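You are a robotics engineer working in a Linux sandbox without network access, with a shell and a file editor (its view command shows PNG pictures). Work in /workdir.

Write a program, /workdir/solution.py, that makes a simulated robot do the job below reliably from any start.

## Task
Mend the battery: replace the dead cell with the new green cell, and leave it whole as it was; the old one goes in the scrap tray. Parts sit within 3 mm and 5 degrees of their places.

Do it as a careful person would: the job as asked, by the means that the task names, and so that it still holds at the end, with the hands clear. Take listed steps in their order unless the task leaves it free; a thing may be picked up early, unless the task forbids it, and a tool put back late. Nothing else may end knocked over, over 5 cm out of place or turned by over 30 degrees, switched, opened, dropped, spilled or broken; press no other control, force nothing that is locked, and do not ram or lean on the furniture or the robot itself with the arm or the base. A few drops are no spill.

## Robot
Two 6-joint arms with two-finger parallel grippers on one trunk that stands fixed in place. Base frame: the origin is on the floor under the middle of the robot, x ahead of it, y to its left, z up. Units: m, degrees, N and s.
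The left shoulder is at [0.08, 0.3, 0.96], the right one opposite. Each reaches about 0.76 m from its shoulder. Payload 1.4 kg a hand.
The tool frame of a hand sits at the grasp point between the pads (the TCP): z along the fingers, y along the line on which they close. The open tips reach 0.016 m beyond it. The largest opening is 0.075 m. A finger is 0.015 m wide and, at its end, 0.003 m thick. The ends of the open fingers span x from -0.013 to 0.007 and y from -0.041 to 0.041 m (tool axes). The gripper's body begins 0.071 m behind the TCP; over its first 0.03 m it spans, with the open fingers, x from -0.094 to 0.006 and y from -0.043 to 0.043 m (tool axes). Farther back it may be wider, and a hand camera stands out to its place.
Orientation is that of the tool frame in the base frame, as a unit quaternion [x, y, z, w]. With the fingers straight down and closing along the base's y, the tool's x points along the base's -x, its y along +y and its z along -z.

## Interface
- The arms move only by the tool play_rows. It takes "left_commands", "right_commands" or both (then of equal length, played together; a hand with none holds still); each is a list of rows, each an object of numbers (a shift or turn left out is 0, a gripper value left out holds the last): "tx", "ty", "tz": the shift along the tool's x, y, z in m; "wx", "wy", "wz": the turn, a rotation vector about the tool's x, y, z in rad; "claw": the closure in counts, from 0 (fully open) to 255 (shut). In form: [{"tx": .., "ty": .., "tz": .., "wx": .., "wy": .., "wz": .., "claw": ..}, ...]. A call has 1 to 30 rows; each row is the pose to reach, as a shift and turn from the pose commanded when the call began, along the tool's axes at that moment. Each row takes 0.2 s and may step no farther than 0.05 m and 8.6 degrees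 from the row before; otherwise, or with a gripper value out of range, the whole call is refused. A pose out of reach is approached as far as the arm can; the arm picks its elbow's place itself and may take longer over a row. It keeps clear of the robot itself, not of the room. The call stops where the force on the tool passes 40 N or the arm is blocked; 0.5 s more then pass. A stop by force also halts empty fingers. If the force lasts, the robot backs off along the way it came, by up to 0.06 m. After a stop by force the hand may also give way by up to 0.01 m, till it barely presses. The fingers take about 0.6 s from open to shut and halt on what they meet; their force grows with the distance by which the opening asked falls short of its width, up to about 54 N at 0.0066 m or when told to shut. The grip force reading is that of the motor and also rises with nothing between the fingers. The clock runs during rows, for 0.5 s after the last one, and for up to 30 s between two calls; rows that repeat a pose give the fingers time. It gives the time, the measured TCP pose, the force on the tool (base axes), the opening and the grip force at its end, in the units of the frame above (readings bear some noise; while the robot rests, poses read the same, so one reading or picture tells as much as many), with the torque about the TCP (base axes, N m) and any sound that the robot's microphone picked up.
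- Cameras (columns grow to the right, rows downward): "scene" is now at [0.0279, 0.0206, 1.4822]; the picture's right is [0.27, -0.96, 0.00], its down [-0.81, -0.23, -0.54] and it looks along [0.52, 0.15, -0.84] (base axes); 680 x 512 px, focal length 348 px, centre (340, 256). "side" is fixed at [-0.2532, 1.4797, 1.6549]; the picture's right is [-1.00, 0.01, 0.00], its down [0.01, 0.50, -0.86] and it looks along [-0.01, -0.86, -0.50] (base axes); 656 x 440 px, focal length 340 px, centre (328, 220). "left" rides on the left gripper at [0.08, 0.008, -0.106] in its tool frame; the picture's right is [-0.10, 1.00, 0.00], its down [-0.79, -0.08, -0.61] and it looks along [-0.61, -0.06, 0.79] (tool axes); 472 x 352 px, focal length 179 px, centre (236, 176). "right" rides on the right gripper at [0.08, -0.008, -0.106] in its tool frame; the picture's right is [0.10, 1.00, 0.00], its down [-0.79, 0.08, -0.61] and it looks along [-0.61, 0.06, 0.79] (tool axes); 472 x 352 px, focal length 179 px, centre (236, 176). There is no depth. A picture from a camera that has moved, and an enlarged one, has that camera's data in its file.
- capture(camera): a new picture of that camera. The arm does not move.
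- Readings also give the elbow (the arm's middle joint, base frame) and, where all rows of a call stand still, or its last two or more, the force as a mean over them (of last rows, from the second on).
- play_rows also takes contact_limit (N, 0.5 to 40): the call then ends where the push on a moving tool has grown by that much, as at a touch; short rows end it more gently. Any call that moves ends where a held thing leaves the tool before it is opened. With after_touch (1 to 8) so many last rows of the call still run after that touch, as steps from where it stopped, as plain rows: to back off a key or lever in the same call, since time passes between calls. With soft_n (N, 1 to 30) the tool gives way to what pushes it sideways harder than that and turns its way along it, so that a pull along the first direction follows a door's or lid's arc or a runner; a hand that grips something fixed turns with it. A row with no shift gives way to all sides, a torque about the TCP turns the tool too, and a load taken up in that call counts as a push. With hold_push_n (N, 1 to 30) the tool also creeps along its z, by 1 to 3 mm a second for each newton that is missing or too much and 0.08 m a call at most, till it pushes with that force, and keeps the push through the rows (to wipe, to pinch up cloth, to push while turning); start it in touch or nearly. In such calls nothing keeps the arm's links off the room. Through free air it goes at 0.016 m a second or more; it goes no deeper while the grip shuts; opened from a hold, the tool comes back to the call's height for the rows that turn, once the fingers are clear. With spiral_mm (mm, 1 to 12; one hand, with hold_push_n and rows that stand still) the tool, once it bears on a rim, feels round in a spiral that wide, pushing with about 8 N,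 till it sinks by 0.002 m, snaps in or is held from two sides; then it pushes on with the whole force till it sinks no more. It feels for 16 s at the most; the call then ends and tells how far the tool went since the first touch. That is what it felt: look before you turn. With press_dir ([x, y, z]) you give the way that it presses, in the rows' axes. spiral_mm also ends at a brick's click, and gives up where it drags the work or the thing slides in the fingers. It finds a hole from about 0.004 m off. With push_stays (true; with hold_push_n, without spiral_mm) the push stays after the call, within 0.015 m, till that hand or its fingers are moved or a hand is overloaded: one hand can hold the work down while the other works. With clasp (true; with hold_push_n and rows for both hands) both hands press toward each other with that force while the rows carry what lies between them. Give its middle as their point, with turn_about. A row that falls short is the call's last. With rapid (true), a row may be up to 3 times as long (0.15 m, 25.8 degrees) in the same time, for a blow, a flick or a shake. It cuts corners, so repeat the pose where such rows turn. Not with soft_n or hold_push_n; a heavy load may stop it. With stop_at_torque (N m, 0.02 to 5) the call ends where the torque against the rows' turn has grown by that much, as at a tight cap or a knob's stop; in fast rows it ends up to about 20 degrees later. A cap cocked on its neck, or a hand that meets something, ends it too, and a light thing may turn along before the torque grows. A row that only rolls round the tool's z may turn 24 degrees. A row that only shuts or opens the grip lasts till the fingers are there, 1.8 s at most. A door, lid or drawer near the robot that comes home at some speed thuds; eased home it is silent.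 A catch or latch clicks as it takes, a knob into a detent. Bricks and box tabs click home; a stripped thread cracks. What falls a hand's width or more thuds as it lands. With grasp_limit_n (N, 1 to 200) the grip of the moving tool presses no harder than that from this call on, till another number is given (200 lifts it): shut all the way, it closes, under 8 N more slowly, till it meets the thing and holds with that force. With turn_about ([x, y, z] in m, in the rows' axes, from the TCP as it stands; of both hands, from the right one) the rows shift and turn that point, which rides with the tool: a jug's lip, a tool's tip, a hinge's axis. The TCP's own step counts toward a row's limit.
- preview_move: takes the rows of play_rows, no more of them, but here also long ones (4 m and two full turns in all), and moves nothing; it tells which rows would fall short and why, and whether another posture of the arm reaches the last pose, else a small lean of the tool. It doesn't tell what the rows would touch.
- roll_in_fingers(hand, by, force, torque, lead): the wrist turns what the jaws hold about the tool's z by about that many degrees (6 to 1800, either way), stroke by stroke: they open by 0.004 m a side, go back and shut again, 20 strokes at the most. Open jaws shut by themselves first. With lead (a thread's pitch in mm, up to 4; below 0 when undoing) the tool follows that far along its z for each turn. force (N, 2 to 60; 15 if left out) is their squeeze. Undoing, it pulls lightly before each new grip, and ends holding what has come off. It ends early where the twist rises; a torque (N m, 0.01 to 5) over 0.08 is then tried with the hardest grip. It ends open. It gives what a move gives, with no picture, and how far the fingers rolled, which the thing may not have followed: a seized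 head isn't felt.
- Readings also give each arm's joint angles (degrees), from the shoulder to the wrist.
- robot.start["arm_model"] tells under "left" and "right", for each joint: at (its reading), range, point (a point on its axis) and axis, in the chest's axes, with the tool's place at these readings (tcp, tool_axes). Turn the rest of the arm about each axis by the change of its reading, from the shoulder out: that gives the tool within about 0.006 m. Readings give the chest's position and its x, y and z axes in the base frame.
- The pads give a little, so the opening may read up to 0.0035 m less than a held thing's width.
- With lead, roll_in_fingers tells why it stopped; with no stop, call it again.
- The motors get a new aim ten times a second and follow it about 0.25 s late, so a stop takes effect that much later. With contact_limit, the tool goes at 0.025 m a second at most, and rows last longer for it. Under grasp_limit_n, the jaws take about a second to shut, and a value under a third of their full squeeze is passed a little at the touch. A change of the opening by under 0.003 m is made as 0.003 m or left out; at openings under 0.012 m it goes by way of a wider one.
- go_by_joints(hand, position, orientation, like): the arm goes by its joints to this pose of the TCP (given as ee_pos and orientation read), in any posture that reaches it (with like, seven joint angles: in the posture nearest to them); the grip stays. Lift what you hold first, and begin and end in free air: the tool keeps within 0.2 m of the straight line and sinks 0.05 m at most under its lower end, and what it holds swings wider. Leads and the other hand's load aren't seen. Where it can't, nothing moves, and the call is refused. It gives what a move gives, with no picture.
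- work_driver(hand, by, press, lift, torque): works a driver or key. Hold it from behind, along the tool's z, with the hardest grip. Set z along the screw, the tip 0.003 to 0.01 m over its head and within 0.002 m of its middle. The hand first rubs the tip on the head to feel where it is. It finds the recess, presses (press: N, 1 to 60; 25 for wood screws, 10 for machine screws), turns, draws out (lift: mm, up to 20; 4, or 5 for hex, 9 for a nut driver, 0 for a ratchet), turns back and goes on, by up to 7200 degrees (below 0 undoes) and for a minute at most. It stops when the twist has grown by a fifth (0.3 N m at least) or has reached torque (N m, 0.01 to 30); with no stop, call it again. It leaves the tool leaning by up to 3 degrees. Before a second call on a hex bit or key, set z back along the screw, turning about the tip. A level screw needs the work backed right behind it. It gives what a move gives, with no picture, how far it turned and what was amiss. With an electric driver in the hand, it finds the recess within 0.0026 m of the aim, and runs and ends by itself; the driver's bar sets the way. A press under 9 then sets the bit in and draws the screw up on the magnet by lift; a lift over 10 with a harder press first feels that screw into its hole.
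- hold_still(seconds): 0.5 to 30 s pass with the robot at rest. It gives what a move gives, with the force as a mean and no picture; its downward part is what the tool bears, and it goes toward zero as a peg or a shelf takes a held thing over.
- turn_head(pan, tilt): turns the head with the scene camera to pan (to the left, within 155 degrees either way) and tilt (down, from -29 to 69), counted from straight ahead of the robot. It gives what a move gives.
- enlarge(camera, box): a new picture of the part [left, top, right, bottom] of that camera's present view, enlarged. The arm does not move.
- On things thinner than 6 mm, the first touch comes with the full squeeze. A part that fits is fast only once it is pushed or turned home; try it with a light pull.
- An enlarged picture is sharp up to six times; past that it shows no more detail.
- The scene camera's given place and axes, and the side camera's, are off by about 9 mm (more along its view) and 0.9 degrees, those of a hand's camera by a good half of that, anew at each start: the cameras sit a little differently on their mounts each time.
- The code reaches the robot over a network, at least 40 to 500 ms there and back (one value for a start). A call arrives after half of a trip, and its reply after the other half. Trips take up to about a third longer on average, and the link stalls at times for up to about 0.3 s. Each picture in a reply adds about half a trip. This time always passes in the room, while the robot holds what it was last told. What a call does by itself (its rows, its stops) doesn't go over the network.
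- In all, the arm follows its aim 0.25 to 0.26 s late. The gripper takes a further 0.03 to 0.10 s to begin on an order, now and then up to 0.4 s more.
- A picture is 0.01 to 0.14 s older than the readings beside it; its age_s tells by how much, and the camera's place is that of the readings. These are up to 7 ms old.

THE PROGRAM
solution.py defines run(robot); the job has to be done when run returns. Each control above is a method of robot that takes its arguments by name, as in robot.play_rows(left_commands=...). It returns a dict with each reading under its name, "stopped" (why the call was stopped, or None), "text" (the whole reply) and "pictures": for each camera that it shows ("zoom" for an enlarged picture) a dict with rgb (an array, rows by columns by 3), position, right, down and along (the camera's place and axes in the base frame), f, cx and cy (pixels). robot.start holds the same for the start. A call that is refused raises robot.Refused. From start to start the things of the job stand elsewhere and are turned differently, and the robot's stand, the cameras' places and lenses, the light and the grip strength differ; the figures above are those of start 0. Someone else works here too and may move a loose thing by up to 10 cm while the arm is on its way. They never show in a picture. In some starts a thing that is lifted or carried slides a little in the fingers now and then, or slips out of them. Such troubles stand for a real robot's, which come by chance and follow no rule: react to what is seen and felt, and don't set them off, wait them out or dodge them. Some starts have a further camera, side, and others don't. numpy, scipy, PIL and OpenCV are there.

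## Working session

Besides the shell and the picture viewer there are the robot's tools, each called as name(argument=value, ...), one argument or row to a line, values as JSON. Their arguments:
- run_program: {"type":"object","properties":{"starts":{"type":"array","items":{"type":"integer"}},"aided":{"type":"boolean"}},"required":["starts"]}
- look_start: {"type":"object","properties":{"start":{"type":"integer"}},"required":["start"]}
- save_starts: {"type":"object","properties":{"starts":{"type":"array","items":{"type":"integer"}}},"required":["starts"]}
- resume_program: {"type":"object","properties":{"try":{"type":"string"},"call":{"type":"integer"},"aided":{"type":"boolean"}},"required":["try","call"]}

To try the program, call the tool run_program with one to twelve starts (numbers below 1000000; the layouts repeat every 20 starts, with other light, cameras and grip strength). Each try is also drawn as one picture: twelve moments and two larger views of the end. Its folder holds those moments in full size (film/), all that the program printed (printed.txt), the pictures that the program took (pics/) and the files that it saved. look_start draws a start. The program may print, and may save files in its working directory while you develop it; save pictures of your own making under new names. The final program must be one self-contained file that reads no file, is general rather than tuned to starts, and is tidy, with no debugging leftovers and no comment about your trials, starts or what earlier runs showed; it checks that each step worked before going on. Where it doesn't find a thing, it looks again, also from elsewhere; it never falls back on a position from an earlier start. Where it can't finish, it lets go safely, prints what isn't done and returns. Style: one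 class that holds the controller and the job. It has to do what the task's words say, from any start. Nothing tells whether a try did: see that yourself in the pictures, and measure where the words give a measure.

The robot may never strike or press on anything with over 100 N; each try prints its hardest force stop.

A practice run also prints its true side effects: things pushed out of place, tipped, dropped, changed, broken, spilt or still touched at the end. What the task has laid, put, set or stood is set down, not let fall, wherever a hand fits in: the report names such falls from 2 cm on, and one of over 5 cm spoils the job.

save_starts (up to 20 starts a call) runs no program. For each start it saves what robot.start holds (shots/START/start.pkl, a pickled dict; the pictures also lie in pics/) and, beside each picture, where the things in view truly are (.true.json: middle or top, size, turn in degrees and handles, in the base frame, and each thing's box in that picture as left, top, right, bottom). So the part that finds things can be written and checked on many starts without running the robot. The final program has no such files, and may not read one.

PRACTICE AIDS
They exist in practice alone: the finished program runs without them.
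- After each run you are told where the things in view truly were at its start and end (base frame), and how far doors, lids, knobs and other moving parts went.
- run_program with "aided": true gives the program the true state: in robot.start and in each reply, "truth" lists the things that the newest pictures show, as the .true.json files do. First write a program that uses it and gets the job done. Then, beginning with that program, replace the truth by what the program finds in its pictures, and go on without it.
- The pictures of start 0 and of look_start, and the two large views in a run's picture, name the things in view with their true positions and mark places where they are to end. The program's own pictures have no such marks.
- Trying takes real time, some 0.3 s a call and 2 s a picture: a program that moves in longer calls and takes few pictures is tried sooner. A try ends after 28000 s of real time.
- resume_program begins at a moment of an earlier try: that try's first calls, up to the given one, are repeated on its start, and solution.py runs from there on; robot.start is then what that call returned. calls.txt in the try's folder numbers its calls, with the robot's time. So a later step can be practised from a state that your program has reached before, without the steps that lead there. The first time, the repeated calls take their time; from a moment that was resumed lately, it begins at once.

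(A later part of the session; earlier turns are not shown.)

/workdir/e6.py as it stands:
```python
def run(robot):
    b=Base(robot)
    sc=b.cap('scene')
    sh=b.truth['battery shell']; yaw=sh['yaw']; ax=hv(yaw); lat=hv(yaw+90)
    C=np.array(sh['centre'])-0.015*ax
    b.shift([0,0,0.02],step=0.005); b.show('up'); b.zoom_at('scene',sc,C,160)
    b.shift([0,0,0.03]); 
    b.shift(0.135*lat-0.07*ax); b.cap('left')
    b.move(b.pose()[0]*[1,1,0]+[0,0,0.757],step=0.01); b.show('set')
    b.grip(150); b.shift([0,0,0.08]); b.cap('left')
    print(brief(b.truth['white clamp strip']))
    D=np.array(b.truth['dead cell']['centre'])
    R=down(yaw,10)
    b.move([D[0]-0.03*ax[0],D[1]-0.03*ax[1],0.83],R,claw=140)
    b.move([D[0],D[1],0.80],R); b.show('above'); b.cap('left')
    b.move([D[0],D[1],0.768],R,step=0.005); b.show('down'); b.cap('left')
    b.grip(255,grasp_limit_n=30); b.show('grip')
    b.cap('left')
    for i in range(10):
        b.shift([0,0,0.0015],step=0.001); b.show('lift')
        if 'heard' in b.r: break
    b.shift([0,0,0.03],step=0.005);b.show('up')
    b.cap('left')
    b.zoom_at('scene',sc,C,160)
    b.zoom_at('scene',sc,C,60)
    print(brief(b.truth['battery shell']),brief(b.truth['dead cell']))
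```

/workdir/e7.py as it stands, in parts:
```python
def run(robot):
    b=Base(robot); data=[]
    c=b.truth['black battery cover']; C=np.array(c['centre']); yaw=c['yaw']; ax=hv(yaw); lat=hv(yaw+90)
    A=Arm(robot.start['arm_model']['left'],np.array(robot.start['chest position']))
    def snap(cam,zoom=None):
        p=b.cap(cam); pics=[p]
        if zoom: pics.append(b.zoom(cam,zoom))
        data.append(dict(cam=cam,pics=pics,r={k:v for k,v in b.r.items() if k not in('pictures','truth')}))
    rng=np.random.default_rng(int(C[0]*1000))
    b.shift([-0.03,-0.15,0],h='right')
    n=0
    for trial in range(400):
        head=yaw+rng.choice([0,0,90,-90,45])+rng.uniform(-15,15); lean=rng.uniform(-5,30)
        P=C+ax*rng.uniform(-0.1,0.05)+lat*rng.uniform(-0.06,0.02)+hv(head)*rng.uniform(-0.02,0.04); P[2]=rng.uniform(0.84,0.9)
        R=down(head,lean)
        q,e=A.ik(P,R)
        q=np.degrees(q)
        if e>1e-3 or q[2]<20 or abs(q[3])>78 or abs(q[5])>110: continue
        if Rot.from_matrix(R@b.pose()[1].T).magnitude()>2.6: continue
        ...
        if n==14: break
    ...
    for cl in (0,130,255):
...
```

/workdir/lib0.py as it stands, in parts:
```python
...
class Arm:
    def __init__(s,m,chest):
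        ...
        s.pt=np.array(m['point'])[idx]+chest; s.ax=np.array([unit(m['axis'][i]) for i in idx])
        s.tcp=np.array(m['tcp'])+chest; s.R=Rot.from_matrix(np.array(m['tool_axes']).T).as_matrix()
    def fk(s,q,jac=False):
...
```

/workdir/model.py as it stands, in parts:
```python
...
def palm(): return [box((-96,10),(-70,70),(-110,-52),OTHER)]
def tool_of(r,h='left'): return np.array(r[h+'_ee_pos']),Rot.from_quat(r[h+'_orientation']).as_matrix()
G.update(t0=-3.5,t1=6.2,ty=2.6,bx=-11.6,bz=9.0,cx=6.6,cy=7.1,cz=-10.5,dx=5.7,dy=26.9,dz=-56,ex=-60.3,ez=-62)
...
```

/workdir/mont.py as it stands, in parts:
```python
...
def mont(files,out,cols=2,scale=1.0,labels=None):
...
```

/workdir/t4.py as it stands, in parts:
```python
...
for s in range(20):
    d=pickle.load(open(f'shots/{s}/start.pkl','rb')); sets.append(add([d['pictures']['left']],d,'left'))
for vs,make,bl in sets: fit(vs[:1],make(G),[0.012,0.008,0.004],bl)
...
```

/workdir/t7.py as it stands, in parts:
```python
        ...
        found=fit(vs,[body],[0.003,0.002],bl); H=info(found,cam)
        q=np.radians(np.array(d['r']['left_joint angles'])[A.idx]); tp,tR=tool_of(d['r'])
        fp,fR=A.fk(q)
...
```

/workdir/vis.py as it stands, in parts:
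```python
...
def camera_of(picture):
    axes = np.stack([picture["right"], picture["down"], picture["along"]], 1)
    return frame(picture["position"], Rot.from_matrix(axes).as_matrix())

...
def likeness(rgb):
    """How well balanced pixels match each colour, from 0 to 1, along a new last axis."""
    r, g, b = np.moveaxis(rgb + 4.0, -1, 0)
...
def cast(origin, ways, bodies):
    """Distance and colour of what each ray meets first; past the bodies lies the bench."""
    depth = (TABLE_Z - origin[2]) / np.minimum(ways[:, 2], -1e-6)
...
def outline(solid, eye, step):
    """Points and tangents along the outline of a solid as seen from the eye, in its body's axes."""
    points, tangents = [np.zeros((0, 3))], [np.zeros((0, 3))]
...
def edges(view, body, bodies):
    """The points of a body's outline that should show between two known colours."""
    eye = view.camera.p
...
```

View /workdir/v/a.png

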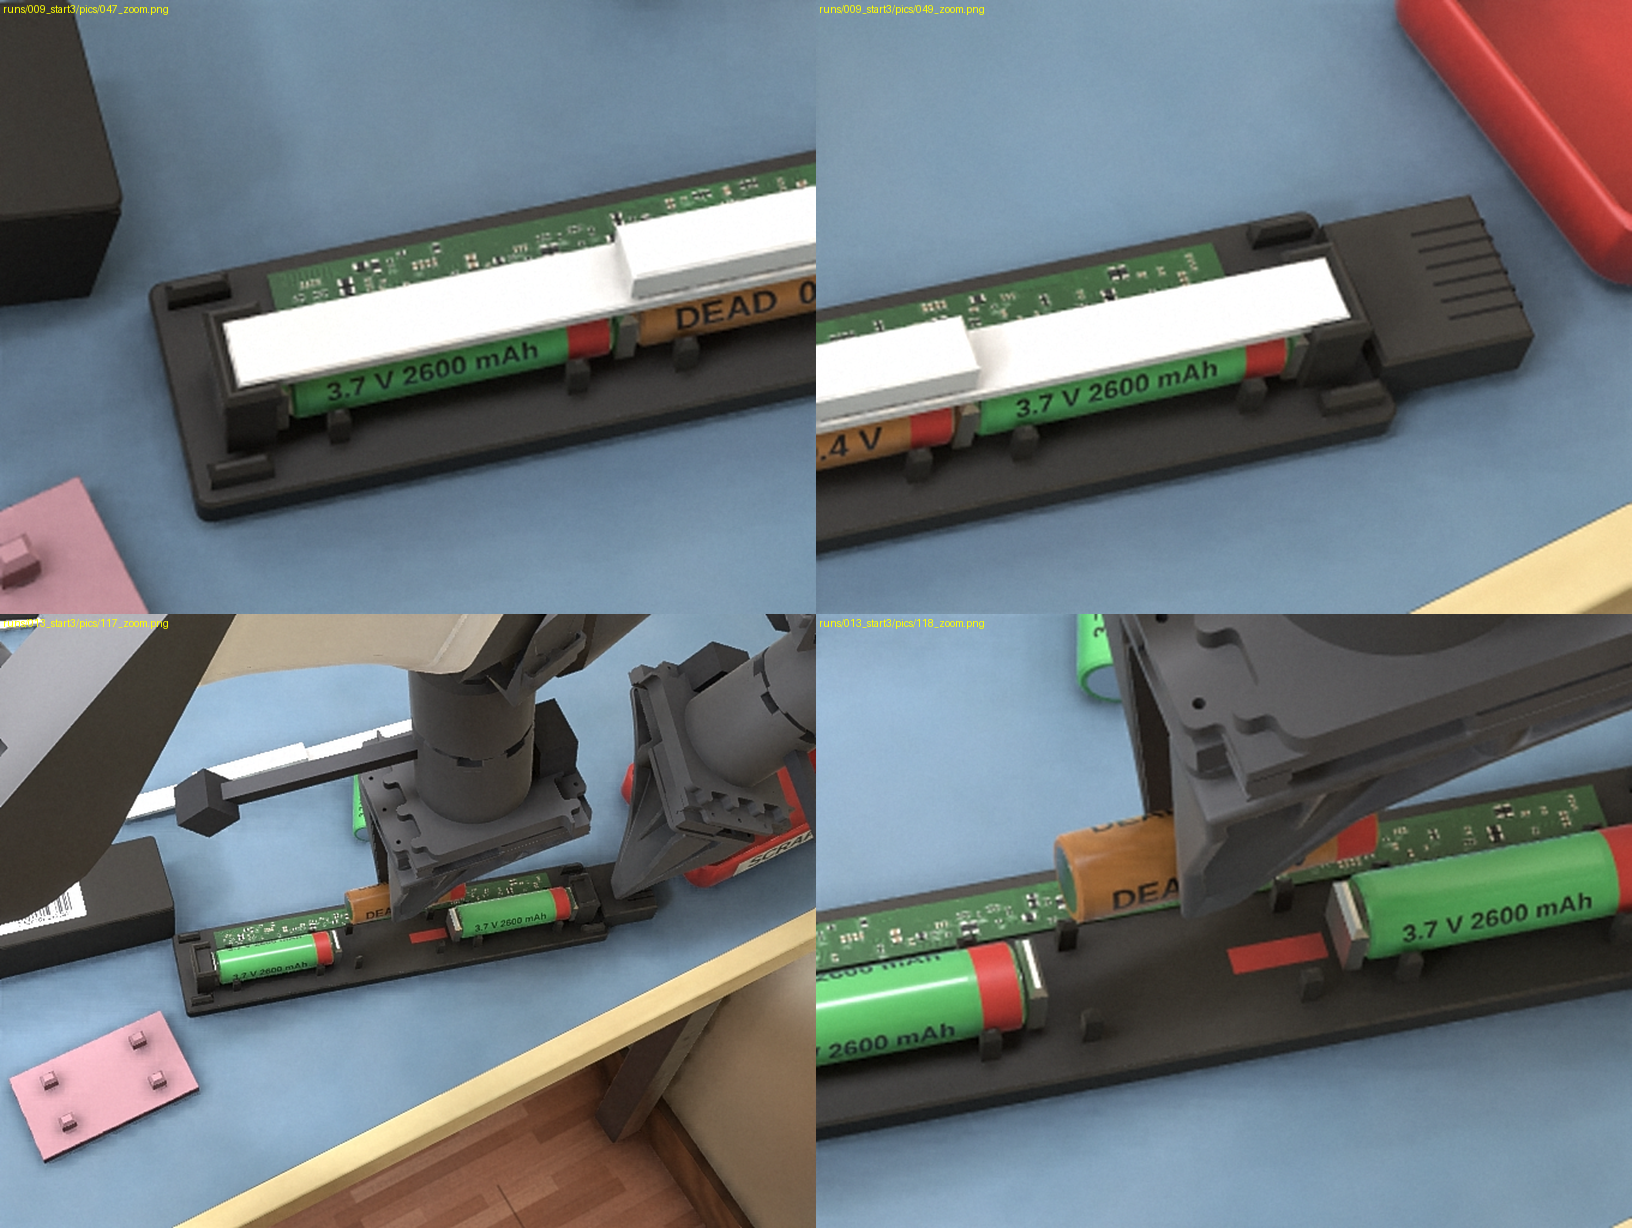

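```bash
mkdir -p /workdir/src && cd /workdir/src && cat > a_head.py <<'E'
"""Mends the battery: takes off its cover and clamp strip, swaps the dead cell for the new one and closes it again.

Every thing is a few coloured solids whose outlines are fitted to the pictures. One Kalman filter holds the places
of the things together with the errors of the cameras and the arms, so each look also calibrates the robot.
"""
from itertools import product
from types import SimpleNamespace

import cv2
import numpy as np
from scipy.spatial import ConvexHull
from scipy.spatial.transform import Rotation as Rot

TABLE_Z = 0.74
UP = np.array([0.0, 0.0, 1.0])
HANDS = ("left", "right")
BENCH, BLACK, WHITE, GREEN, RED, BROWN, PINK, GREY, OTHER = range(9)
BENCH_RGB = np.array([100.0, 123.0, 144.0])
# Per colour: mean and spread of log(R/G) and of log(B/G), then the range of brightness.
COLOURS = {BENCH: (-0.21, 0.07, 0.16, 0.07, 0.42, 1.5), BLACK: (0.02, 0.16, -0.03, 0.19, 0.0, 0.62),
           WHITE: (0.0, 0.07, -0.02, 0.08, 0.85, 9.0), GREEN: (-0.65, 0.36, -0.55, 0.30, 0.2, 2.2),
           RED: (1.2, 0.5, -0.08, 0.2, 0.25, 1.7), BROWN: (0.42, 0.17, -0.62, 0.30, 0.25, 1.7),
           PINK: (0.36, 0.13, 0.11, 0.08, 0.5, 2.0), GREY: (0.0, 0.1, 0.0, 0.12, 0.0, 0.9)}


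# ---------------------------------------------------------------- geometry

def unit(v):
    return np.asarray(v, float) / np.linalg.norm(v, axis=-1, keepdims=True)


def turn(vector):
    return Rot.from_rotvec(vector).as_matrix()


def turn_of(R):
    return Rot.from_matrix(R).as_rotvec()


def about_z(degrees):
    return turn(np.multiply.outer(np.radians(degrees), UP))


def yaw_of(R):
    return np.degrees(np.arctan2(R[..., 1, 0], R[..., 0, 0]))


def wrap(degrees):
    return (degrees + 180.0) % 360.0 - 180.0


def skew(v):
    return np.cross(np.eye(3), v)


def leaning(degrees):
    """The tool's axes in those of a thing that it takes from above, the fingers tipped toward the thing's +x."""
    return turn([0, -np.radians(degrees), 0]) @ np.diag([-1.0, 1.0, -1.0])


# ---------------------------------------------------------------- shapes, given in mm

def hull(corners, colour, bevel=0.0):
    """A convex solid from its corners, grown by a rounded bevel."""
    corners = np.array(corners, float) / 1000.0
    shape = ConvexHull(corners)
    normals, creases = shape.equations[:, :3], []
    for i, neighbours in enumerate(shape.neighbors):
        for k, j in enumerate(neighbours):
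            if j > i and normals[i] @ normals[j] < 0.9999:
                creases.append((*corners[np.delete(shape.simplices[i], k)], normals[i], normals[j]))
    planes = np.unique(shape.equations.round(7), axis=0) - [0, 0, 0, bevel / 1000.0]
    return SimpleNamespace(corners=corners, planes=planes, creases=creases, radius=bevel / 1000.0, colour=colour,
                           axis=None)


def box(x, y, z, colour, bevel=0.0):
    return hull(list(product(*[(min(span) + bevel, max(span) - bevel) for span in (x, y, z)])), colour, bevel)


def rod(x, radius, colour):
    """A cylinder round the x axis."""
    axis = np.array([[x[0], 0, 0], [x[1], 0, 0]]) / 1000.0
    corners = np.array(list(product(x, (-radius, radius), (-radius, radius)))) / 1000.0
    planes = np.array([[-1, 0, 0, axis[0, 0]], [1, 0, 0, -axis[1, 0]]])
    return SimpleNamespace(corners=corners, planes=planes, creases=[], radius=radius / 1000.0, colour=colour, axis=axis)


def cell_shape(colour):
    """A cell about its middle; the red band marks its +x end."""
    return [rod((-32.3, 23), 9.2, colour), rod((23, 31.3), 9.2, RED)]


def shell_shape():
    """The shell about the middle of its underside, the connector toward +x."""
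    solids = [box((-124, 124), (-25, 25), (0, 8), BLACK, 0.8), box((120, 154), (-17, 17), (0, 16), BLACK, 0.8),
              box((-100, 100), (10, 21), (8, 9), GREEN)]
    for end in (-1, 1):
        solids.append(box((107.5 * end, 116 * end), (-14, 6), (8, 27), BLACK))
        solids.append(box((114 * end, 116 * end), (-14, 6), (27, 31), BLACK))
    return solids


def strip_shape():
    return [box((-113, 113), (-7, 7), (0, 3), WHITE, 0.3), box((-35, 35), (-6.5, 6.5), (3, 13), WHITE, 0.5)]


def cover_shape():
    return [box((-124, 124), (-25, 25), (0, 36), BLACK, 1.2), box((-75, 75), (-17.2, 17.2), (36, 36.1), WHITE)]


def tray_shape():
    return [box((-60, 60), (-42.5, 42.5), (0, 25), RED, 3.0)]


def finger_shape(width):
    """Both fingers in the tool's axes, at an opening given in m."""
    tip = [(x, y, 16) for x in (-3.5, 6.2) for y in (0, 2.6)]
    knuckle = [(-11.6, 0, 9), (6.6, 7.1, -10.5), (6.6, 0, -10.5)]
    root = [(5.7, 0, -56), (5.7, 26.9, -56), (-60.3, 0, -62), (-60.3, 8, -62)]
    return [hull([(x, side * (500 * width + y), z) for x, y, z in knuckle + rest], GREY)
            for side in (-1, 1) for rest in (tip, root)]


def hand_shape():
    """The gripper's body, the wrist and the camera on its stalk, in the tool's axes."""
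    return [box((-96, 10), (-46, 46), (-104, -54), OTHER), box((-115, -8), (-36, 36), (-250, -100), OTHER),
            box((-20, 94), (-22, 22), (-135, -110), OTHER)]


def points_of(solids):
    return np.vstack([solid.corners for solid in solids])


# ---------------------------------------------------------------- pictures

def bench_gain(rgb):
    """Gains that give the bench top its standard colour, or None where too little of it shows."""
    pixels = cv2.blur(rgb, (3, 3))[::2, ::2].reshape(-1, 3).astype(float)
    r, g, b = pixels.T
    blue = (b > 1.1 * r) & (g > 1.06 * r) & (b > 0.98 * g) & (b < 1.9 * r) & (g > 55)
    return BENCH_RGB / np.median(pixels[blue], 0) if blue.mean() > 0.04 else None


def likeness(rgb):
    """How well balanced pixels match each colour, from 0 to 1, along a new last axis."""
    r, g, b = np.moveaxis(rgb + 4.0, -1, 0)
    u, v, light = np.log(r / g), np.log(b / g), (r + g + b - 12.0) / BENCH_RGB.sum()
    out = np.zeros(rgb.shape[:-1] + (OTHER + 1,), np.float32)
    for colour, (u0, du, v0, dv, dim, bright) in COLOURS.items():
        far = ((u - u0) / du) ** 2 + ((v - v0) / dv) ** 2
        out[..., colour] = np.clip(np.minimum(light - dim, bright - light) / 0.12 + 0.5, 0, 1) / (1 + (far / 3) ** 3)
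    out[..., BLACK] = np.maximum(out[..., BLACK], np.clip((0.3 - light) / 0.08, 0, 1))
    out[..., WHITE] = np.maximum(out[..., WHITE], np.clip((np.minimum(np.minimum(r, g), b) - 185) / 20, 0, 1))
    return out


def project(view, points):
    local = (np.asarray(points) - view.camera.p) @ view.camera.R
    return view.centre + view.f * local[..., :2] / np.maximum(local[..., 2:], 1e-3)


def rays(view, pixels):
    flat = (np.asarray(pixels, float) - view.centre) / view.f
    return unit(np.concatenate([flat, np.ones(flat.shape[:-1] + (1,))], -1) @ view.camera.R.T)


def inside(view, pixels, margin=0):
    return ((pixels >= margin) & (pixels <= view.size - 1 - margin)).all(-1)


def sample(image, pixels):
    flat = np.asarray(pixels, np.float32).reshape(len(pixels), -1, 2)
    out = cv2.remap(image, flat[..., 0], flat[..., 1], cv2.INTER_LINEAR, borderMode=cv2.BORDER_REPLICATE)
    return out.reshape(np.shape(pixels)[:-1] + image.shape[2:])


def bench_grid(centre, half, step, height):
    """Level points round a centre; the first index runs along x, the second along y."""
    ticks = np.arange(-round(half / step), round(half / step) + 1) * step
    x, y = np.meshgrid(centre[0] + ticks, centre[1] + ticks, indexing="ij")
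    return np.stack([x, y, np.full_like(x, height)], -1)


def cast(origin, ways, bodies):
    """Distance and colour of what each ray meets first; past the bodies lies the bench."""
    depth, colour = np.full(len(ways), 9.0), np.full(len(ways), BENCH)
    for body in bodies:
        start, all_ways = (origin - body.p) @ body.R, ways @ body.R
        for solid in body.solids:
            middle = solid.corners.mean(0)
            size = np.linalg.norm(solid.corners - middle, axis=1).max() + solid.radius
            close = np.flatnonzero((middle - start) @ (middle - start) - (all_ways @ (middle - start)) ** 2 < size ** 2)
            way = all_ways[close]
            rate = solid.planes[:, :3] @ way.T
            meet = -(solid.planes[:, :3] @ start + solid.planes[:, 3])[:, None] / np.where(rate == 0, 1e-12, rate)
            near, far = np.where(rate < 0, meet, -9.0).max(0), np.where(rate >= 0, meet, 9.0).min(0)
            if solid.axis is not None:
                square, half = (way[:, 1:] ** 2).sum(1) + 1e-12, way[:, 1:] @ start[1:]
                chord = np.sqrt(np.maximum(half ** 2 - square * (start[1:] @ start[1:] - solid.radius ** 2), 0))
                near, far = np.maximum(near, (-half - chord) / square), np.minimum(far, (chord - half) / square)
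            hit = (near < far) & (near > 0) & (near < depth[close])
            depth[close[hit]], colour[close[hit]] = near[hit], solid.colour
    return depth, colour


def outline(solid, eye, step):
    """Points and tangents along the outline of a solid as seen from the eye, in its body's axes."""
    points, tangents = [np.zeros((0, 3))], [np.zeros((0, 3))]
    lines = [(a, b, m + n) for a, b, m, n in solid.creases
             if ((eye - a) @ m > solid.radius) != ((eye - a) @ n > solid.radius)]
    if solid.axis is not None:
        angle = np.linspace(0, 2 * np.pi, int(np.clip(9 * solid.radius / step, 10, 36)), endpoint=False)
        ring = np.stack([0 * angle, np.cos(angle), np.sin(angle)], 1)
        for end, sign in zip(solid.axis, (-1, 1)):
            lines.append((*solid.axis, sign * np.cross([1, 0, 0], eye - end)))
            points.append(end + ring * solid.radius)
            tangents.append(np.cross([1, 0, 0], ring))
    for a, b, outward in lines:
        length, along = np.linalg.norm(b - a), unit(b - a)
        count = int(np.clip(length / step, 1, 60))
        sight = eye - a - along * ((eye - a) @ along)
        side = unit(np.cross(along, sight))
        slant = min(solid.radius / np.linalg.norm(sight), 1.0)
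        bulge = solid.radius * (side * np.sign(side @ outward) * np.sqrt(1 - slant ** 2) + unit(sight) * slant)
        points.append(a + bulge + np.outer((np.arange(count) + 0.7) / (count + 0.4), b - a))
        tangents.append(np.tile(along, (count, 1)))
    return np.vstack(points), np.vstack(tangents)


def expected_edge(view, body, scene):
    """The points of a body's outline that should show between two known colours."""
    eye = view.camera.p
    scale = view.f / np.linalg.norm(body.p - eye)
    parts = [outline(solid, (eye - body.p) @ body.R, 7 / scale) for solid in body.solids if solid.colour != OTHER]
    local, tangent = (np.vstack(column) for column in zip(*parts))
    world = body.p + local @ body.R.T
    pixel = project(view, world)
    along = project(view, world + 1e-4 * tangent @ body.R.T) - pixel
    keep = inside(view, pixel, 5) & (np.linalg.norm(along, axis=1) > 1e-4)
    local, world, pixel, normal = local[keep], world[keep], pixel[keep], unit(along[keep])[:, ::-1] * [1, -1]
    across = pixel[:, None] + normal[:, None] * np.array([-3.5, -1.8, 0, 1.8, 3.5])[:, None]
    depth, colour = (a.reshape(-1, 5) for a in cast(eye, rays(view, across).reshape(-1, 3), scene))
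    keep = ((depth[:, 2] > np.linalg.norm(world - eye, axis=1) - 0.003) & (colour != OTHER).all(1)
            & (colour[:, 0] == colour[:, 1]) & (colour[:, 3] == colour[:, 4]) & (colour[:, 1] != colour[:, 3]))
    return SimpleNamespace(view=view, body=body, scale=scale, local=local[keep], pixel=pixel[keep], normal=normal[keep],
                           sides=colour[keep][:, [1, 3]])


def find_edge(edge, distance):
    """Looks across each expected point, up to that distance in m, for the step between its two colours."""
    edge.reach = reach = int(np.clip(distance * edge.scale, 2, 60))
    offsets, rows = np.arange(-reach - 4, reach + 5), np.arange(len(edge.pixel))
    spots = edge.pixel[:, None] + edge.normal[:, None] * offsets[:, None]
    along = edge.normal[:, None, ::-1] * [1, -1]
    profile = sum(sample(edge.view.rgb, spots + k * along) for k in (-1.5, 0, 1.5)) / 3
    like = likeness(profile)
    finger = (edge.sides == GREY).any(1)
    like[finger, :, BENCH] = 1 - like[finger][..., [GREY, BLACK]].max(2)
    before, after = (cv2.blur(like[rows, :, colours], (3, 1)) for colours in edge.sides.T)
    match = np.minimum(before[:, 1:-7], after[:, 7:-1])
    slope = np.linalg.norm(profile[:, 5:-3] - profile[:, 3:-5], axis=2)
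    best = np.argmax(match * slope * (1 - 0.3 * (offsets[4:-4] / reach) ** 2), 1)
    window = profile[rows[:, None], best[:, None] + np.arange(1, 8)]
    step = window[:, 5:].mean(1) - window[:, :2].mean(1)
    rise = np.maximum((np.diff(window, axis=1) * step[:, None]).sum(2), 0)
    rise = np.maximum(rise - 0.2 * rise.max(1, keepdims=True), 0)
    shift = offsets[4:-4][best] + rise @ (np.arange(6) - 2.5) / (rise.sum(1) + 1e-9)
    edge.found = edge.pixel + edge.normal * shift[:, None]
    edge.good = (match[rows, best] > 0.45) & (slope[rows, best] > 14) & inside(edge.view, edge.found, 3)
    return edge


def misfit(edge):
    """Per point: the error in pixels, its noise, and how it grows with a shift and turn of the body in its axes."""
    view, body = edge.view, edge.body
    world = body.p + edge.local @ body.R.T
    seen = (world - view.camera.p) @ view.camera.R
    slope = np.c_[edge.normal, -(edge.normal * seen[:, :2]).sum(1) / seen[:, 2]] * view.f / seen[:, 2:]
    slope = slope @ view.camera.R.T @ body.R
    error = ((project(view, world) - edge.found) * edge.normal).sum(1)
    return error, np.hypot(1.0, 0.0006 * view.f / seen[:, 2]), np.c_[slope, np.cross(edge.local, slope)]


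def twist_of(frame):
    """Turns a shift and turn in a frame's axes into a twist about the base frame's origin."""
    return np.block([[frame.R, skew(frame.p) @ frame.R], [np.zeros((3, 3)), frame.R]])


def colour_map(view, grid, step):
    """The likeness of each colour at the points of a grid."""
    blur = 0.4 * step * view.f / np.linalg.norm(grid.mean((0, 1)) - view.camera.p)
    return likeness(sample(cv2.GaussianBlur(view.rgb, (0, 0), max(blur, 0.3)), project(view, grid)))


def match_on_bench(view, parts, others, centre, radius, yaws):
    """The likeliest places of a thing, made of these parts, that lies on the bench: (score, middle, yaw), best first."""
    root, eye = parts[0], view.camera.p
    corners = np.vstack([(part.p + points_of(part.solids) @ part.R.T - root.p) @ root.R for part in parts])
    size = np.linalg.norm(corners[:, :2], axis=1).max()
    step, height = max(0.002, size / 40), TABLE_Z + 0.6 * np.ptp(corners[:, 2])
    patch = bench_grid(centre, size + np.ptp(corners[:, 2]) * 0.7 + 3 * step, step, height)
    grid = bench_grid(centre, step * (len(patch) // 2 + round(radius / step)), step, height)
    like = colour_map(view, grid, step)
    hidden = cast(eye, unit(grid - eye).reshape(-1, 3), others)[1].reshape(grid.shape[:2]) != BENCH
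    like[hidden | ~inside(view, project(view, grid))] = 0.3
    ways, found = unit(patch - eye).reshape(-1, 3), []
    for yaw in yaws:
        at, R = np.r_[centre[:2], TABLE_Z - corners[:, 2].min()], about_z(yaw) @ root.R.T
        ghosts = [SimpleNamespace(p=at + R @ (part.p - root.p), R=R @ part.R, solids=part.solids) for part in parts]
        colour = cast(eye, ways, ghosts)[1].reshape(patch.shape[:2])
        colour[cv2.dilate((colour != BENCH).astype(np.uint8), np.ones((5, 5), np.uint8)) == 0] = OTHER
        masks = {c: (colour == c).astype(np.float32) for c in set(np.unique(colour)) - {OTHER}}
        weights = {c: min(mask.sum(), 400.0) ** 0.3 for c, mask in masks.items()}
        score = sum(cv2.matchTemplate(np.ascontiguousarray(like[..., c]), mask, cv2.TM_CCORR) * weights[c] / mask.sum()
                    for c, mask in masks.items()) / sum(weights.values())
        spot = np.unravel_index(np.argmax(score), score.shape)
        found.append((score[spot], at + np.r_[(np.array(spot) - len(score) // 2) * step, 0], yaw))
    return sorted(found, key=lambda entry: -entry[0])


# ---------------------------------------------------------------- arms

def chain_of(model, chest):
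    used = np.linalg.norm(model["axis"], axis=1) > 0.5
    return SimpleNamespace(used=used, at=np.radians(model["at"])[used], limits=np.radians(model["range"])[used].T,
                           points=np.array(model["point"])[used] + chest, axes=unit(np.array(model["axis"])[used]),
                           p=np.array(model["tcp"]) + chest, R=turn(turn_of(np.array(model["tool_axes"]).T)))


def forward(chain, angles):
    """The tool's place and axes at these joint angles (one set or many), with the joints' places and axes."""
    R = np.broadcast_to(np.eye(3), angles.shape[:-1] + (3, 3))
    shift, points, axes = np.zeros(R.shape[:-1]), [], []
    for point, axis, angle in zip(chain.points, chain.axes, np.moveaxis(angles - chain.at, -1, 0)):
        points.append(R @ point + shift)
        axes.append(R @ axis)
        R = R @ turn(np.multiply.outer(angle, axis))
        shift = points[-1] - R @ point
    return R @ chain.p + shift, R @ chain.R, np.stack(points, -2), np.stack(axes, -2)


def inverse(chain, p, R, seed=None):
    """Joint angles for tool poses (one or many), and how far in m they fall short."""
    if seed is None:
        way, known = p - chain.points[0], chain.p - chain.points[0]
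        seed = np.tile(np.radians([0.0, 40.0, 75.0, 50.0, 90.0, 0.0]), p.shape[:-1] + (1,))
        seed[..., 0] = chain.at[0] + chain.axes[0, 2] * (np.arctan2(way[..., 1], way[..., 0]) - np.arctan2(known[1], known[0]))
    angles = seed
    for _ in range(25):
        at, axes_now, points, axes = forward(chain, angles)
        error = np.concatenate([p - at, 0.2 * turn_of(R @ np.swapaxes(axes_now, -1, -2))], -1)
        if np.abs(error).max() < 1e-6:
            break
        slope = np.concatenate([np.cross(axes, at[..., None, :] - points), 0.2 * axes], -1)
        change = np.linalg.solve(slope @ np.swapaxes(slope, -1, -2) + 2e-5 * np.eye(6), slope @ error[..., None])[..., 0]
        angles = np.clip(angles + change / np.maximum(1.0, np.abs(change).max(-1, keepdims=True) / 0.35), *chain.limits)
    return angles, np.linalg.norm(error, axis=-1)
E
cat > b_core.py <<'E'


# ---------------------------------------------------------------- the job

# How far a frame may be from where it is thought to be: three shifts in mm, three turns in degrees.
FIXED = (0.02, 0.02, 0.02, 0.01, 0.01, 0.01)
SEATED = (0.3, 0.3, 0.2, 0.2, 0.1, 0.15)
LYING = (8, 8, 0.2, 0.1, 0.1, 6)
HELD = (4, 1, 3, 2, 5, 1.5)
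LOOSE = (5, 5, 4, 5, 4, 4)
SLACK = (1.2, 1.2, 1.2, 0.5, 0.5, 0.5)
PICTURE_BIAS = (0.15, 0.15, 0.15, 0.08, 0.08, 0.08)
# Where the parts sit in the shell.
COVER_SEAT = np.array([0.0, 0.0, 0.008])
STRIP_SEAT = np.array([0.0, -0.004, 0.027])
CELL_SEATS = [np.array([x, -0.004, 0.0172]) for x in (-0.0705, 0.0, 0.0705)]


def variance(spread):
    return np.r_[np.array(spread[:3]) / 1000.0, np.radians(spread[3:])] ** 2


class Trouble(Exception):
    """A step did not work."""


class BatteryMender:
    """The controller and the job."""

    def __init__(self, robot):
        self.robot, self.reading = robot, robot.start
        self.frames, self.cov = [], np.zeros((0, 0))
        self.neck = self.add(None, FIXED)
        self.cameras = {"scene": self.add(self.neck, (7, 7, 9, 0.7, 0.7, 0.7))}
        self.lenses = dict(robot.start["pictures"])
        self.gains = dict.fromkeys(self.lenses, np.ones(3))
        self.neck.at, self.neck.axes = self.camera_pose(self.lenses["scene"])
        self.arms = {hand: self.add_arm(hand) for hand in HANDS}
        self.shell = self.add(None, LYING, shell_shape(), "battery")
        self.cover = self.add(self.shell, SEATED, cover_shape(), "cover", COVER_SEAT)
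        self.strip = self.add(self.shell, SEATED, strip_shape(), "clamp strip", STRIP_SEAT)
        self.cells = [self.add(self.shell, SEATED, cell_shape(GREEN), "cell", seat) for seat in CELL_SEATS]
        self.new_cell = self.add(None, LYING, cell_shape(GREEN), "new cell")
        self.tray = self.add(None, LYING, tray_shape(), "scrap tray")
        self.things = [self.shell, self.cover, self.strip, *self.cells, self.new_cell, self.tray]
        self.note(robot.start)

    # ------------------------------------------------------------ what is known, and how well

    def add(self, parent, spread, solids=(), name="", at=(0, 0, 0), axes=np.eye(3), chain=None):
        """A new frame, whose place in its parent's axes (with a chain: whose joints' errors) the filter estimates."""
        first = len(self.cov)
        frame = SimpleNamespace(parent=parent, at=np.array(at, float), axes=axes, solids=list(solids), name=name,
                                chain=chain, errors=np.zeros(6), slot=slice(first, first + 6), known=False)
        self.frames.append(frame)
        self.cov = np.pad(self.cov, (0, 6))
        self.cov[frame.slot, frame.slot] = np.diag(np.radians(spread) ** 2 if chain else variance(spread))
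        return frame

    def add_arm(self, hand):
        chain = chain_of(self.reading["arm_model"][hand], np.array(self.reading["chest position"]))
        base = self.add(None, (4, 4, 4, 0.01, 0.01, 0.01))
        joints = self.add(base, (0.6, 0.6, 0.7, 2.5, 2.5, 2.5), chain=chain)
        tool = self.add(joints, SLACK, hand_shape())
        fingers = self.add(tool, FIXED, name="fingers")
        (p, R), (eye, axes) = self.tool_reading(hand), self.camera_pose(self.lenses[hand])
        self.cameras[hand] = self.add(tool, (4.5, 4.5, 4.5, 0.45, 0.45, 0.45), at=(eye - p) @ R, axes=R.T @ axes)
        return SimpleNamespace(hand=hand, chain=chain, base=base, joints=joints, tool=tool, fingers=fingers, p=p, R=R)

    @staticmethod
    def camera_pose(picture):
        return np.array(picture["position"]), turn(turn_of(np.stack([picture[k] for k in ("right", "down", "along")], 1)))

    def tool_reading(self, hand):
        return np.array(self.reading[hand + "_ee_pos"]), Rot.from_quat(self.reading[hand + "_orientation"]).as_matrix()

    def note(self, reply):
        """Takes in a call's readings. What was learnt about an arm's slack fades as the arm moves."""
        self.reading = {**self.reading, **reply}
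        for hand, arm in self.arms.items():
            p, R = self.tool_reading(hand)
            keep = np.exp(-np.linalg.norm(p - arm.p) / 0.15 - np.linalg.norm(turn_of(R @ arm.R.T)))
            slot, arm.p, arm.R = arm.tool.slot, p, R
            arm.tool.at, arm.tool.axes = keep * arm.tool.at, turn(keep * turn_of(arm.tool.axes))
            self.cov[slot] *= keep
            self.cov[:, slot] *= keep
            self.cov[slot, slot] += np.diag(variance(SLACK)) * (1 - keep ** 2)
            seed = np.radians(self.reading[hand + "_joint angles"])[arm.chain.used]
            arm.joints.angles = inverse(arm.chain, p, R, seed)[0]
            arm.width = self.reading[hand + "_width"]
            arm.fingers.solids = finger_shape(arm.width)
        self.update()
        return reply

    def update(self):
        """Works out each frame's pose in the base frame (p, R), and how the filter's state moves it (J)."""
        world = SimpleNamespace(p=np.zeros(3), R=np.eye(3), J=np.zeros((6, len(self.cov))))
        for frame in sorted(self.frames, key=lambda f: len(self.lineage(f))):
            parent = frame.parent or world
            frame.J = parent.J.copy()
            if frame.chain:
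                frame.at, frame.axes, points, axes = forward(frame.chain, frame.angles + frame.errors)
                frame.J[:, frame.slot] = twist_of(parent) @ np.c_[np.cross(points, axes), axes].T
            frame.p, frame.R = parent.p + parent.R @ frame.at, parent.R @ frame.axes
            if not frame.chain:
                frame.J[:, frame.slot] = twist_of(frame)

    def lineage(self, frame):
        return [frame] + self.lineage(frame.parent) if frame else []

    def parts_of(self, thing):
        """The thing and all that sits in it."""
        return [thing] + [part for part in self.things if part.parent is thing]

    def put(self, thing, parent, at, axes, spread):
        """Gives a thing a new place in a new parent's axes, and forgets what was known of the old one."""
        thing.parent, thing.at, thing.axes = parent, np.array(at, float), axes
        self.cov[thing.slot] = self.cov[:, thing.slot] = 0
        self.cov[thing.slot, thing.slot] = np.diag(variance(spread))
        self.update()

    def lay(self, thing, p, yaw, spread=LYING):
        self.put(thing, None, [p[0], p[1], TABLE_Z - points_of(thing.solids)[:, 2].min()], about_z(yaw), spread)

    def nudge(self, change):
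        for frame in self.frames:
            own = change[frame.slot]
            if frame.chain:
                frame.errors = frame.errors + own
            else:
                frame.at, frame.axes = frame.at + frame.axes @ own[:3], frame.axes @ turn(own[3:])
        self.update()

    def snapshot(self):
        return self.cov.copy(), [dict(vars(frame)) for frame in self.frames]

    def restore(self, snapshot):
        self.cov = snapshot[0].copy()
        for frame, state in zip(self.frames, snapshot[1]):
            vars(frame).update(state)

    # ------------------------------------------------------------ seeing

    def scene(self):
        hands = [part for arm in self.arms.values() for part in (arm.tool, arm.fingers)]
        return [thing for thing in self.things if self.lineage(thing)[-1].known or len(self.lineage(thing)) > 2] + hands

    def shoot(self, camera, points=None, margin=0.015):
        """A view from that camera, enlarged round these points if any are given."""
        lens, frame = self.lenses[camera], self.cameras[camera]
        size = np.array(lens["rgb"].shape[1::-1], float)
        if points is None:
            picture = self.note(self.robot.capture(camera=camera))["pictures"][camera]
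        else:
            whole = SimpleNamespace(camera=frame, f=lens["f"], centre=np.array([lens["cx"], lens["cy"]]))
            pixels = np.clip(project(whole, points), 0, size)
            pad = 2 * margin * lens["f"] / np.linalg.norm(np.mean(points, 0) - frame.p)
            half = size * np.clip(((np.ptp(pixels, axis=0) + pad) / size).max(), 1 / 6, 1) / 2
            middle = np.clip((pixels.min(0) + pixels.max(0)) / 2, half, size - half)
            corners = np.r_[middle - half, middle + half].round().astype(int).tolist()
            picture = self.note(self.robot.enlarge(camera=camera, box=corners))["pictures"]["zoom"]
        if camera == "scene":
            self.neck.at, self.neck.axes = self.camera_pose(picture)
            self.update()
        gain = bench_gain(picture["rgb"])
        self.gains[camera] = self.gains[camera] if gain is None else gain
        rgb = (picture["rgb"] * self.gains[camera]).astype(np.float32)
        return SimpleNamespace(rgb=rgb, camera=frame, f=picture["f"], size=np.array(rgb.shape[1::-1]),
                               centre=np.array([picture["cx"], picture["cy"]]) - 0.5)

    def fit(self, views, things, reaches, guess=None):
        """Corrects the filter till the things' outlines lie on the edges in the views, searching by these reaches in m.

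        Each thing gets a score, the share of its expected outline that was found. A guess is a change of the
        state from which to begin.
        """
        stiffness, moved = np.linalg.inv(self.cov), np.zeros(len(self.cov)) if guess is None else guess.copy()
        self.nudge(moved)
        matrix, edges = stiffness, []
        for reach in reaches:
            edges = [expected_edge(view, thing, self.scene()) for view in views for thing in things]
            edges = [find_edge(edge, reach) for edge in edges if len(edge.pixel)]
            for softness in (0.6, 0.35, 0.2, 0.1):
                matrix, pull = stiffness.copy(), stiffness @ moved
                for edge in edges:
                    error, noise, rows = misfit(edge)
                    weight = edge.good / noise ** 2 / (1 + (error / np.maximum(softness * edge.reach, 0.6 * noise)) ** 2) ** 2
                    firm = rows.T @ (rows * weight[:, None])
                    ease = np.linalg.inv(np.eye(6) + firm * variance(PICTURE_BIAS))
                    link = np.linalg.solve(twist_of(edge.body), edge.body.J - edge.view.camera.J)
                    matrix += link.T @ ease @ firm @ link
                    pull += link.T @ ease @ rows.T @ (weight * error)
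                change = -np.linalg.solve(matrix, pull)
                self.nudge(change)
                moved += change
        self.cov = np.linalg.inv((matrix + matrix.T) / 2)
        for edge in edges:
            error, noise, _ = misfit(edge)
            edge.good &= np.abs(error) < noise
        for thing in things:
            good = np.concatenate([np.zeros(0, bool)] + [edge.good for edge in edges if edge.body is thing])
            thing.count, thing.score = len(good), good.sum() / max(len(good), 1)
        return edges
E
cd .. && cat > dv.py <<'E'
"""offline helpers"""
import pickle,json,glob,sys,time
import numpy as np,cv2
from PIL import Image
from mont import mont
def build(extra=''):
    src=''.join(open('/workdir/src/'+f).read() for f in sorted(__import__('os').listdir('/workdir/src')) if f.endswith('.py'))
    return src+extra
exec(build())
exec(open('/workdir/dbg.py').read())
def load(path):
    d=json.load(open(path.replace('.png','.json'))); d={k:np.array(v) if isinstance(v,list) else v for k,v in d.items()}
    d['rgb']=np.array(Image.open(path).convert('RGB')); return d
def truth_of(s):
    T={}
    for f in glob.glob(f'/workdir/shots/{s}/pics/*.true.json'):
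        for t in json.load(open(f))['things']:
            if 'centre' in t: T[t['name']]=t
    return T
E
cat > dbg.py <<'E'

from PIL import Image
np.set_printoptions(suppress=True,linewidth=200)
def rv(R): return np.degrees(turn_of(R)).round(2)
def mm(v): return (np.asarray(v)*1000).round(1)
def draw(view,edges=(),scale=1,wire=()):
    im=np.clip(view.rgb,0,255).astype(np.uint8)
    im=(255*(im/255.)**0.7).astype(np.uint8)
    im=cv2.resize(im,None,fx=scale,fy=scale,interpolation=cv2.INTER_CUBIC)
    S=lambda p:tuple(int(round(x)) for x in np.clip((p+0.5)*scale-0.5,-9999,9999))
    for b in wire:
        for s in b.solids:
            for p,q,_,_ in s.creases:
                W=b.p+np.array([p,q])@b.R.T
                if ((W-view.camera.p)@view.camera.R[:,2]).min()<0.02: continue
                uv=project(view,W); cv2.line(im,S(uv[0]),S(uv[1]),(255,255,0),1)
    for e in edges:
        if e.view is not view: continue
        P=project(view,e.body.p+e.local@e.body.R.T)
        for p,g in zip(P,e.good): cv2.circle(im,S(p),1,(0,255,255) if g else (255,0,255),-1)
    return Image.fromarray(im)
E
cat > t8.py <<'E'
from dv import *
class Fake:
    def __init__(s,start): s.start=start; s.next=None
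    def capture(s,camera): return {**s.r,'pictures':{camera:s.next}}
    def enlarge(s,camera,box): return {**s.r,'pictures':{'zoom':s.next}}
ims=[]
for s in (3,6,14):
    D=pickle.load(open(f'runs/014_start{s}/data.pkl','rb')); F=Fake(pickle.load(open(f'shots/{s}/start.pkl','rb')))
    m=BatteryMender(F); d=D['data'][-1]; F.r={k:v for k,v in D['data'][-2]['r'].items()}
    F.next=d['pics'][0]; v=m.shoot('scene'); t0=time.time()
    for thing,yaws in ((m.shell,range(0,360,8)),(m.tray,range(0,180,10)),(m.new_cell,range(0,360,15))):
        c=match_on_bench(v,m.parts_of(thing),m.scene(),np.array([0.45,0.15]),0.33,yaws)
        print(thing.name,[(round(float(a),2),b[:2].round(3),y) for a,b,y in c[:2]],round(time.time()-t0,1))
        m.lay(thing,c[0][1],c[0][2]); thing.known=True
    print([(k,D['truth'][k]['centre'],D['truth'][k]['yaw']) for k in ('black battery cover','scrap tray','green cell')])
    vs=[v]
    F.next=d['pics'][1]; vs.append(m.shoot('scene'))
    e=m.fit(vs[1:],[m.shell,m.cover,m.new_cell,m.tray],[0.012,0.006,0.003]); print([(t.name,t.count,round(t.score,2),t.p.round(4),yaw_of(t.R).round(1)) for t in (m.shell,m.cover,m.new_cell,m.tray)],round(time.time()-t0,1))
    ims.append(draw(v,e,1,m.scene()))
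    L=m.arms['left']
    for i,d in enumerate(D['data'][:14]):
        F.r=d['r']; F.next=d['pics'][0]; v=m.shoot('left'); t0=time.time(); guess=None
        before=(v.camera.R.T@(m.cover.p-v.camera.p),v.camera.R.T@m.cover.R)
        if i==0:
            c=match_on_bench(v,m.parts_of(m.shell),[L.tool,L.fingers],m.shell.p,0.04,yaw_of(m.shell.R)+np.arange(-9,10,3))[0]
            link=np.linalg.solve(twist_of(m.shell),m.shell.J-v.camera.J)[[0,1,5]]
            want=np.r_[((c[1]-m.shell.p)@m.shell.R)[:2],np.radians(c[2]-yaw_of(m.shell.R))]
            guess=m.cov@link.T@np.linalg.solve(link@m.cov@link.T,want)
        e=m.fit([v],[m.shell,m.cover,L.fingers],[0.012,0.006,0.003] if i<2 else [0.005,0.003],guess)
        after=(v.camera.R.T@(m.cover.p-v.camera.p),v.camera.R.T@m.cover.R)
        print(i,[(t.count,round(float(t.score),2)) for t in (m.shell,m.cover,L.fingers)],'innov',mm((after[0]-before[0])@after[1]),rv(before[1].T@after[1]),'dq',np.degrees(L.joints.errors).round(1),'tcp-read',mm(L.tool.p-L.p),round(time.time()-t0,1)) if i in(0,1,2,3,6,9,12,13) else 0
        if i==0: ims.append(draw(v,e,1.45,[L.tool]))
mont(ims,'v/a.png',2,0.9)
E
python t8.py
```

```text
battery [(0.9, array([0.427, 0.061]), 304), (0.89, array([0.427, 0.058]), 120)] 0.2
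scrap tray [(0.71, array([ 0.598, -0.11 ]), 140), (0.7, array([ 0.6 , -0.11]), 130)] 0.3
new cell [(0.61, array([0.522, 0.118]), 15), (0.56, array([0.522, 0.118]), 30)] 0.5
[('black battery cover', [0.434, 0.057, 0.766], -59.0), ('scrap tray', [0.593, -0.107, 0.752], -45.0), ('green cell', [0.527, 0.114, 0.749], 15.0)]
[('battery', 81, np.float64(0.86), array([0.4305, 0.0587, 0.7392]), np.float64(-58.7)), ('cover', 156, np.float64(0.99), array([0.4304, 0.0587, 0.7472]), np.float64(-58.7)), ('new cell', 58, np.float64(0.79), array([0.5222, 0.116 , 0.7492]), np.float64(15.5)), ('scrap tray', 54, np.float64(0.72), array([ 0.5937, -0.1052,  0.737 ]), np.float64(135.5))] 0.5
0 [(21, 0.71), (58, 0.95), (56, 0.73)] innov [19.3 -4.   0.9] [ 1.06 -2.06 -4.7 ] dq [-0.6  0.   0.   2.  -0.   3.5] tcp-read [-3.1  6.9  2.2] 0.1
1 [(24, 1.0), (81, 1.0), (56, 0.84)] innov [0.8 1.  3.6] [ 0.31 -0.56  0.11] dq [-0.5 -0.   0.2  2.5  0.1  3.7] tcp-read [-6.7  8.9 -3.1] 0.1
2 [(25, 1.0), (63, 0.87), (54, 0.7)] innov [-2.7  1.2 -1.7] [-0.02  0.46 -0.08] dq [-0.5 -0.1  0.2  2.5  0.   3.5] tcp-read [-7.4 10.1 -0.6] 0.0
3 [(29, 1.0), (69, 0.93), (55, 0.64)] innov [-0.3 -2.3  0. ] [-0.54  0.05 -0.23] dq [-0.5 -0.1  0.3  2.3  0.2  3.5] tcp-read [-6.  11.3 -0.4] 0.0
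6 [(31, 1.0), (71, 0.93), (56, 0.62)] innov [-0.3  1.4  0.6] [ 0.17  0.16 -0.05] dq [-0.5  0.   0.2  2.2  0.   3.6] tcp-read [-5.6 12.1 -2. ] 0.0
9 [(0, 0.0), (77, 0.99), (54, 0.81)] innov [ 1.8 -1.8  0.6] [-0.21 -0.24 -0.11] dq [-0.6 -0.   0.2  2.3  0.   3.3] tcp-read [-6.1 10.3 -3.4] 0.1
12 [(27, 0.89), (50, 0.96), (54, 0.81)] innov [ 1.8 -1.1 -0.1] [-0.02 -0.26 -0.32] dq [-0.6 -0.   0.3  2.3 -0.1  3.3] tcp-read [-5.8  8.  -3.1] 0.0
13 [(23, 1.0), (84, 0.99), (54, 0.87)] innov [ 1.  -2.   0.9] [-0.16 -0.14 -0.18] dq [-0.7  0.   0.3  2.3 -0.1  3.1] tcp-read [-4.  11.2 -3.3] 0.0
battery [(0.86, array([0.438, 0.269]), 336), (0.85, array([0.442, 0.269]), 160)] 0.2
scrap tray [(0.71, array([ 0.558, -0.052]), 140), (0.7, array([ 0.574, -0.066]), 130)] 0.4
new cell [(0.68, array([0.398, 0.054]), 330), (0.67, array([0.398, 0.054]), 345)] 0.5
[('black battery cover', [0.435, 0.256, 0.766], -21.0), ('scrap tray', [0.557, -0.072, 0.752], -45.0), ('green cell', [0.395, 0.041, 0.749], -23.0)]
[('battery', 84, np.float64(0.83), array([0.4369, 0.2693, 0.7392]), np.float64(-21.4)), ('cover', 151, np.float64(0.99), array([0.4369, 0.2692, 0.7472]), np.float64(-21.4)), ('new cell', 66, np.float64(0.61), array([0.3947, 0.0542, 0.7492]), np.float64(-23.0)), ('scrap tray', 0, np.float64(0.0), array([ 0.558, -0.052,  0.737]), np.float64(140.0))] 0.6
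0 [(4, 1.0), (88, 1.0), (57, 0.7)] innov [  1.7 -14.4  -0.7] [-1.88  0.04 -0.23] dq [-0.3  0.1  0.2  0.1  1.9  0. ] tcp-read [ 1.2  9.2 -0.6] 0.1
1 [(32, 1.0), (101, 0.75), (55, 0.69)] innov [-2.4  1.9 -2.1] [1.07 0.6  0.26] dq [-0.4 -0.2  0.1  0.3  0.7 -0.3] tcp-read [0.1 8.1 1.3] 0.1
2 [(3, 1.0), (75, 1.0), (56, 0.86)] innov [-0.8  2.3  0.5] [0.35 0.29 0.14] dq [-0.3 -0.2  0.1  0.1  0.6  0.1] tcp-read [-0.1  7.3  1. ] 0.0
3 [(20, 0.8), (81, 0.94), (56, 0.86)] innov [ 0.6 -0.6  0.2] [ 0.44 -0.16  0.27] dq [-0.4 -0.3  0.2  0.1  0.2 -0.1] tcp-read [0.1 8.1 0.7] 0.0
6 [(17, 1.0), (76, 0.99), (56, 0.8)] innov [-0.9  3.4 -0.6] [0.87 0.25 0.37] dq [-0.3 -0.3  0.3 -0.   0.1  0.2] tcp-read [-0.6  6.3  0.9] 0.0
9 [(6, 1.0), (88, 1.0), (55, 0.87)] innov [-0.4 -2.  -0.7] [-0.3   0.09 -0.16] dq [-0.3 -0.2  0.3 -0.3  0.   0.2] tcp-read [0.3 7.3 1.5] 0.0
12 [(2, 1.0), (85, 1.0), (55, 0.87)] innov [-1.1  0.4  0. ] [0.07 0.22 0.09] dq [-0.4 -0.1  0.3 -0.4 -0.   0.2] tcp-read [0.7 7.1 0.7] 0.0
13 [(19, 0.84), (87, 0.94), (56, 0.79)] innov [0.6 0.3 0.4] [ 0.07 -0.07 -0.05] dq [-0.4 -0.1  0.4 -0.4 -0.   0.2] tcp-read [0.1 7.5 0.6] 0.0
battery [(0.87, array([0.381, 0.319]), 328), (0.8, array([0.381, 0.319]), 144)] 0.2
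scrap tray [(0.71, array([0.536, 0.126]), 140), (0.71, array([0.526, 0.134]), 130)] 0.4
new cell [(0.59, array([0.214, 0.316]), 45), (0.59, array([0.204, 0.306]), 225)] 0.5
[('black battery cover', [0.378, 0.321, 0.766], -32.0), ('scrap tray', [0.538, 0.153, 0.752], -133.0), ('green cell', [0.202, 0.307, 0.749], -138.0)]
[('battery', 95, np.float64(0.88), array([0.3776, 0.3189, 0.7392]), np.float64(-32.6)), ('cover', 185, np.float64(0.99), array([0.3775, 0.3188, 0.7472]), np.float64(-32.6)), ('new cell', 44, np.float64(0.11), array([0.2135, 0.3165, 0.7492]), np.float64(44.3)), ('scrap tray', 4, np.float64(0.0), array([0.536, 0.126, 0.737]), np.float64(140.0))] 0.6
0 [(33, 1.0), (96, 0.99), (61, 0.87)] innov [ -2.4 -18.1   8.3] [-2.86  0.38 -1.05] dq [ 0.1 -0.2 -0.  -1.5  1.8  0.9] tcp-read [ 4.6  3.3 -0.3] 0.1
1 [(0, 0.0), (103, 0.94), (61, 0.87)] innov [ 0.1  1.9 -0.6] [0.17 0.15 0.11] dq [ 0.1 -0.2  0.1 -1.6  1.7  0.9] tcp-read [3.2 3.3 2.1] 0.1
2 [(23, 1.0), (82, 1.0), (60, 0.9)] innov [-0.2 -0.6 -0.9] [-0.45  0.2   0.15] dq [ 0.1 -0.3  0.1 -1.7  1.9  0.9] tcp-read [4.7 1.9 1.9] 0.0
3 [(29, 0.93), (74, 0.81), (61, 0.89)] innov [-1.  -0.3 -2.1] [ 0.11  0.54 -0.11] dq [ 0.2 -0.2  0.  -1.9  1.9  1.1] tcp-read [6.1 3.9 3.9] 0.0
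6 [(0, 0.0), (102, 0.9), (61, 0.84)] innov [ 1.2 -0.9  0.2] [-0.03 -0.05 -0.22] dq [ 0.2 -0.3  0.2 -2.1  2.   1.1] tcp-read [3.8 4.9 3. ] 0.0
9 [(25, 0.92), (68, 0.96), (61, 0.87)] innov [-0.6  1.4 -0.5] [0.29 0.13 0.2 ] dq [ 0.3 -0.3  0.3 -2.2  2.   1.2] tcp-read [5.1 2.3 4.3] 0.0
12 [(28, 0.93), (88, 0.94), (60, 0.83)] innov [-0.4 -0.8 -0.2] [-0.15  0.07 -0.02] dq [ 0.3 -0.3  0.2 -2.1  2.   1.3] tcp-read [5.2 4.  1.1] 0.0
13 [(15, 0.87), (68, 1.0), (61, 0.77)] innov [0.3 1.8 0.1] [ 0.33  0.08 -0.09] dq [ 0.3 -0.3  0.2 -2.1  2.   1.3] tcp-read [3.9 2.7 5.4] 0.0
```

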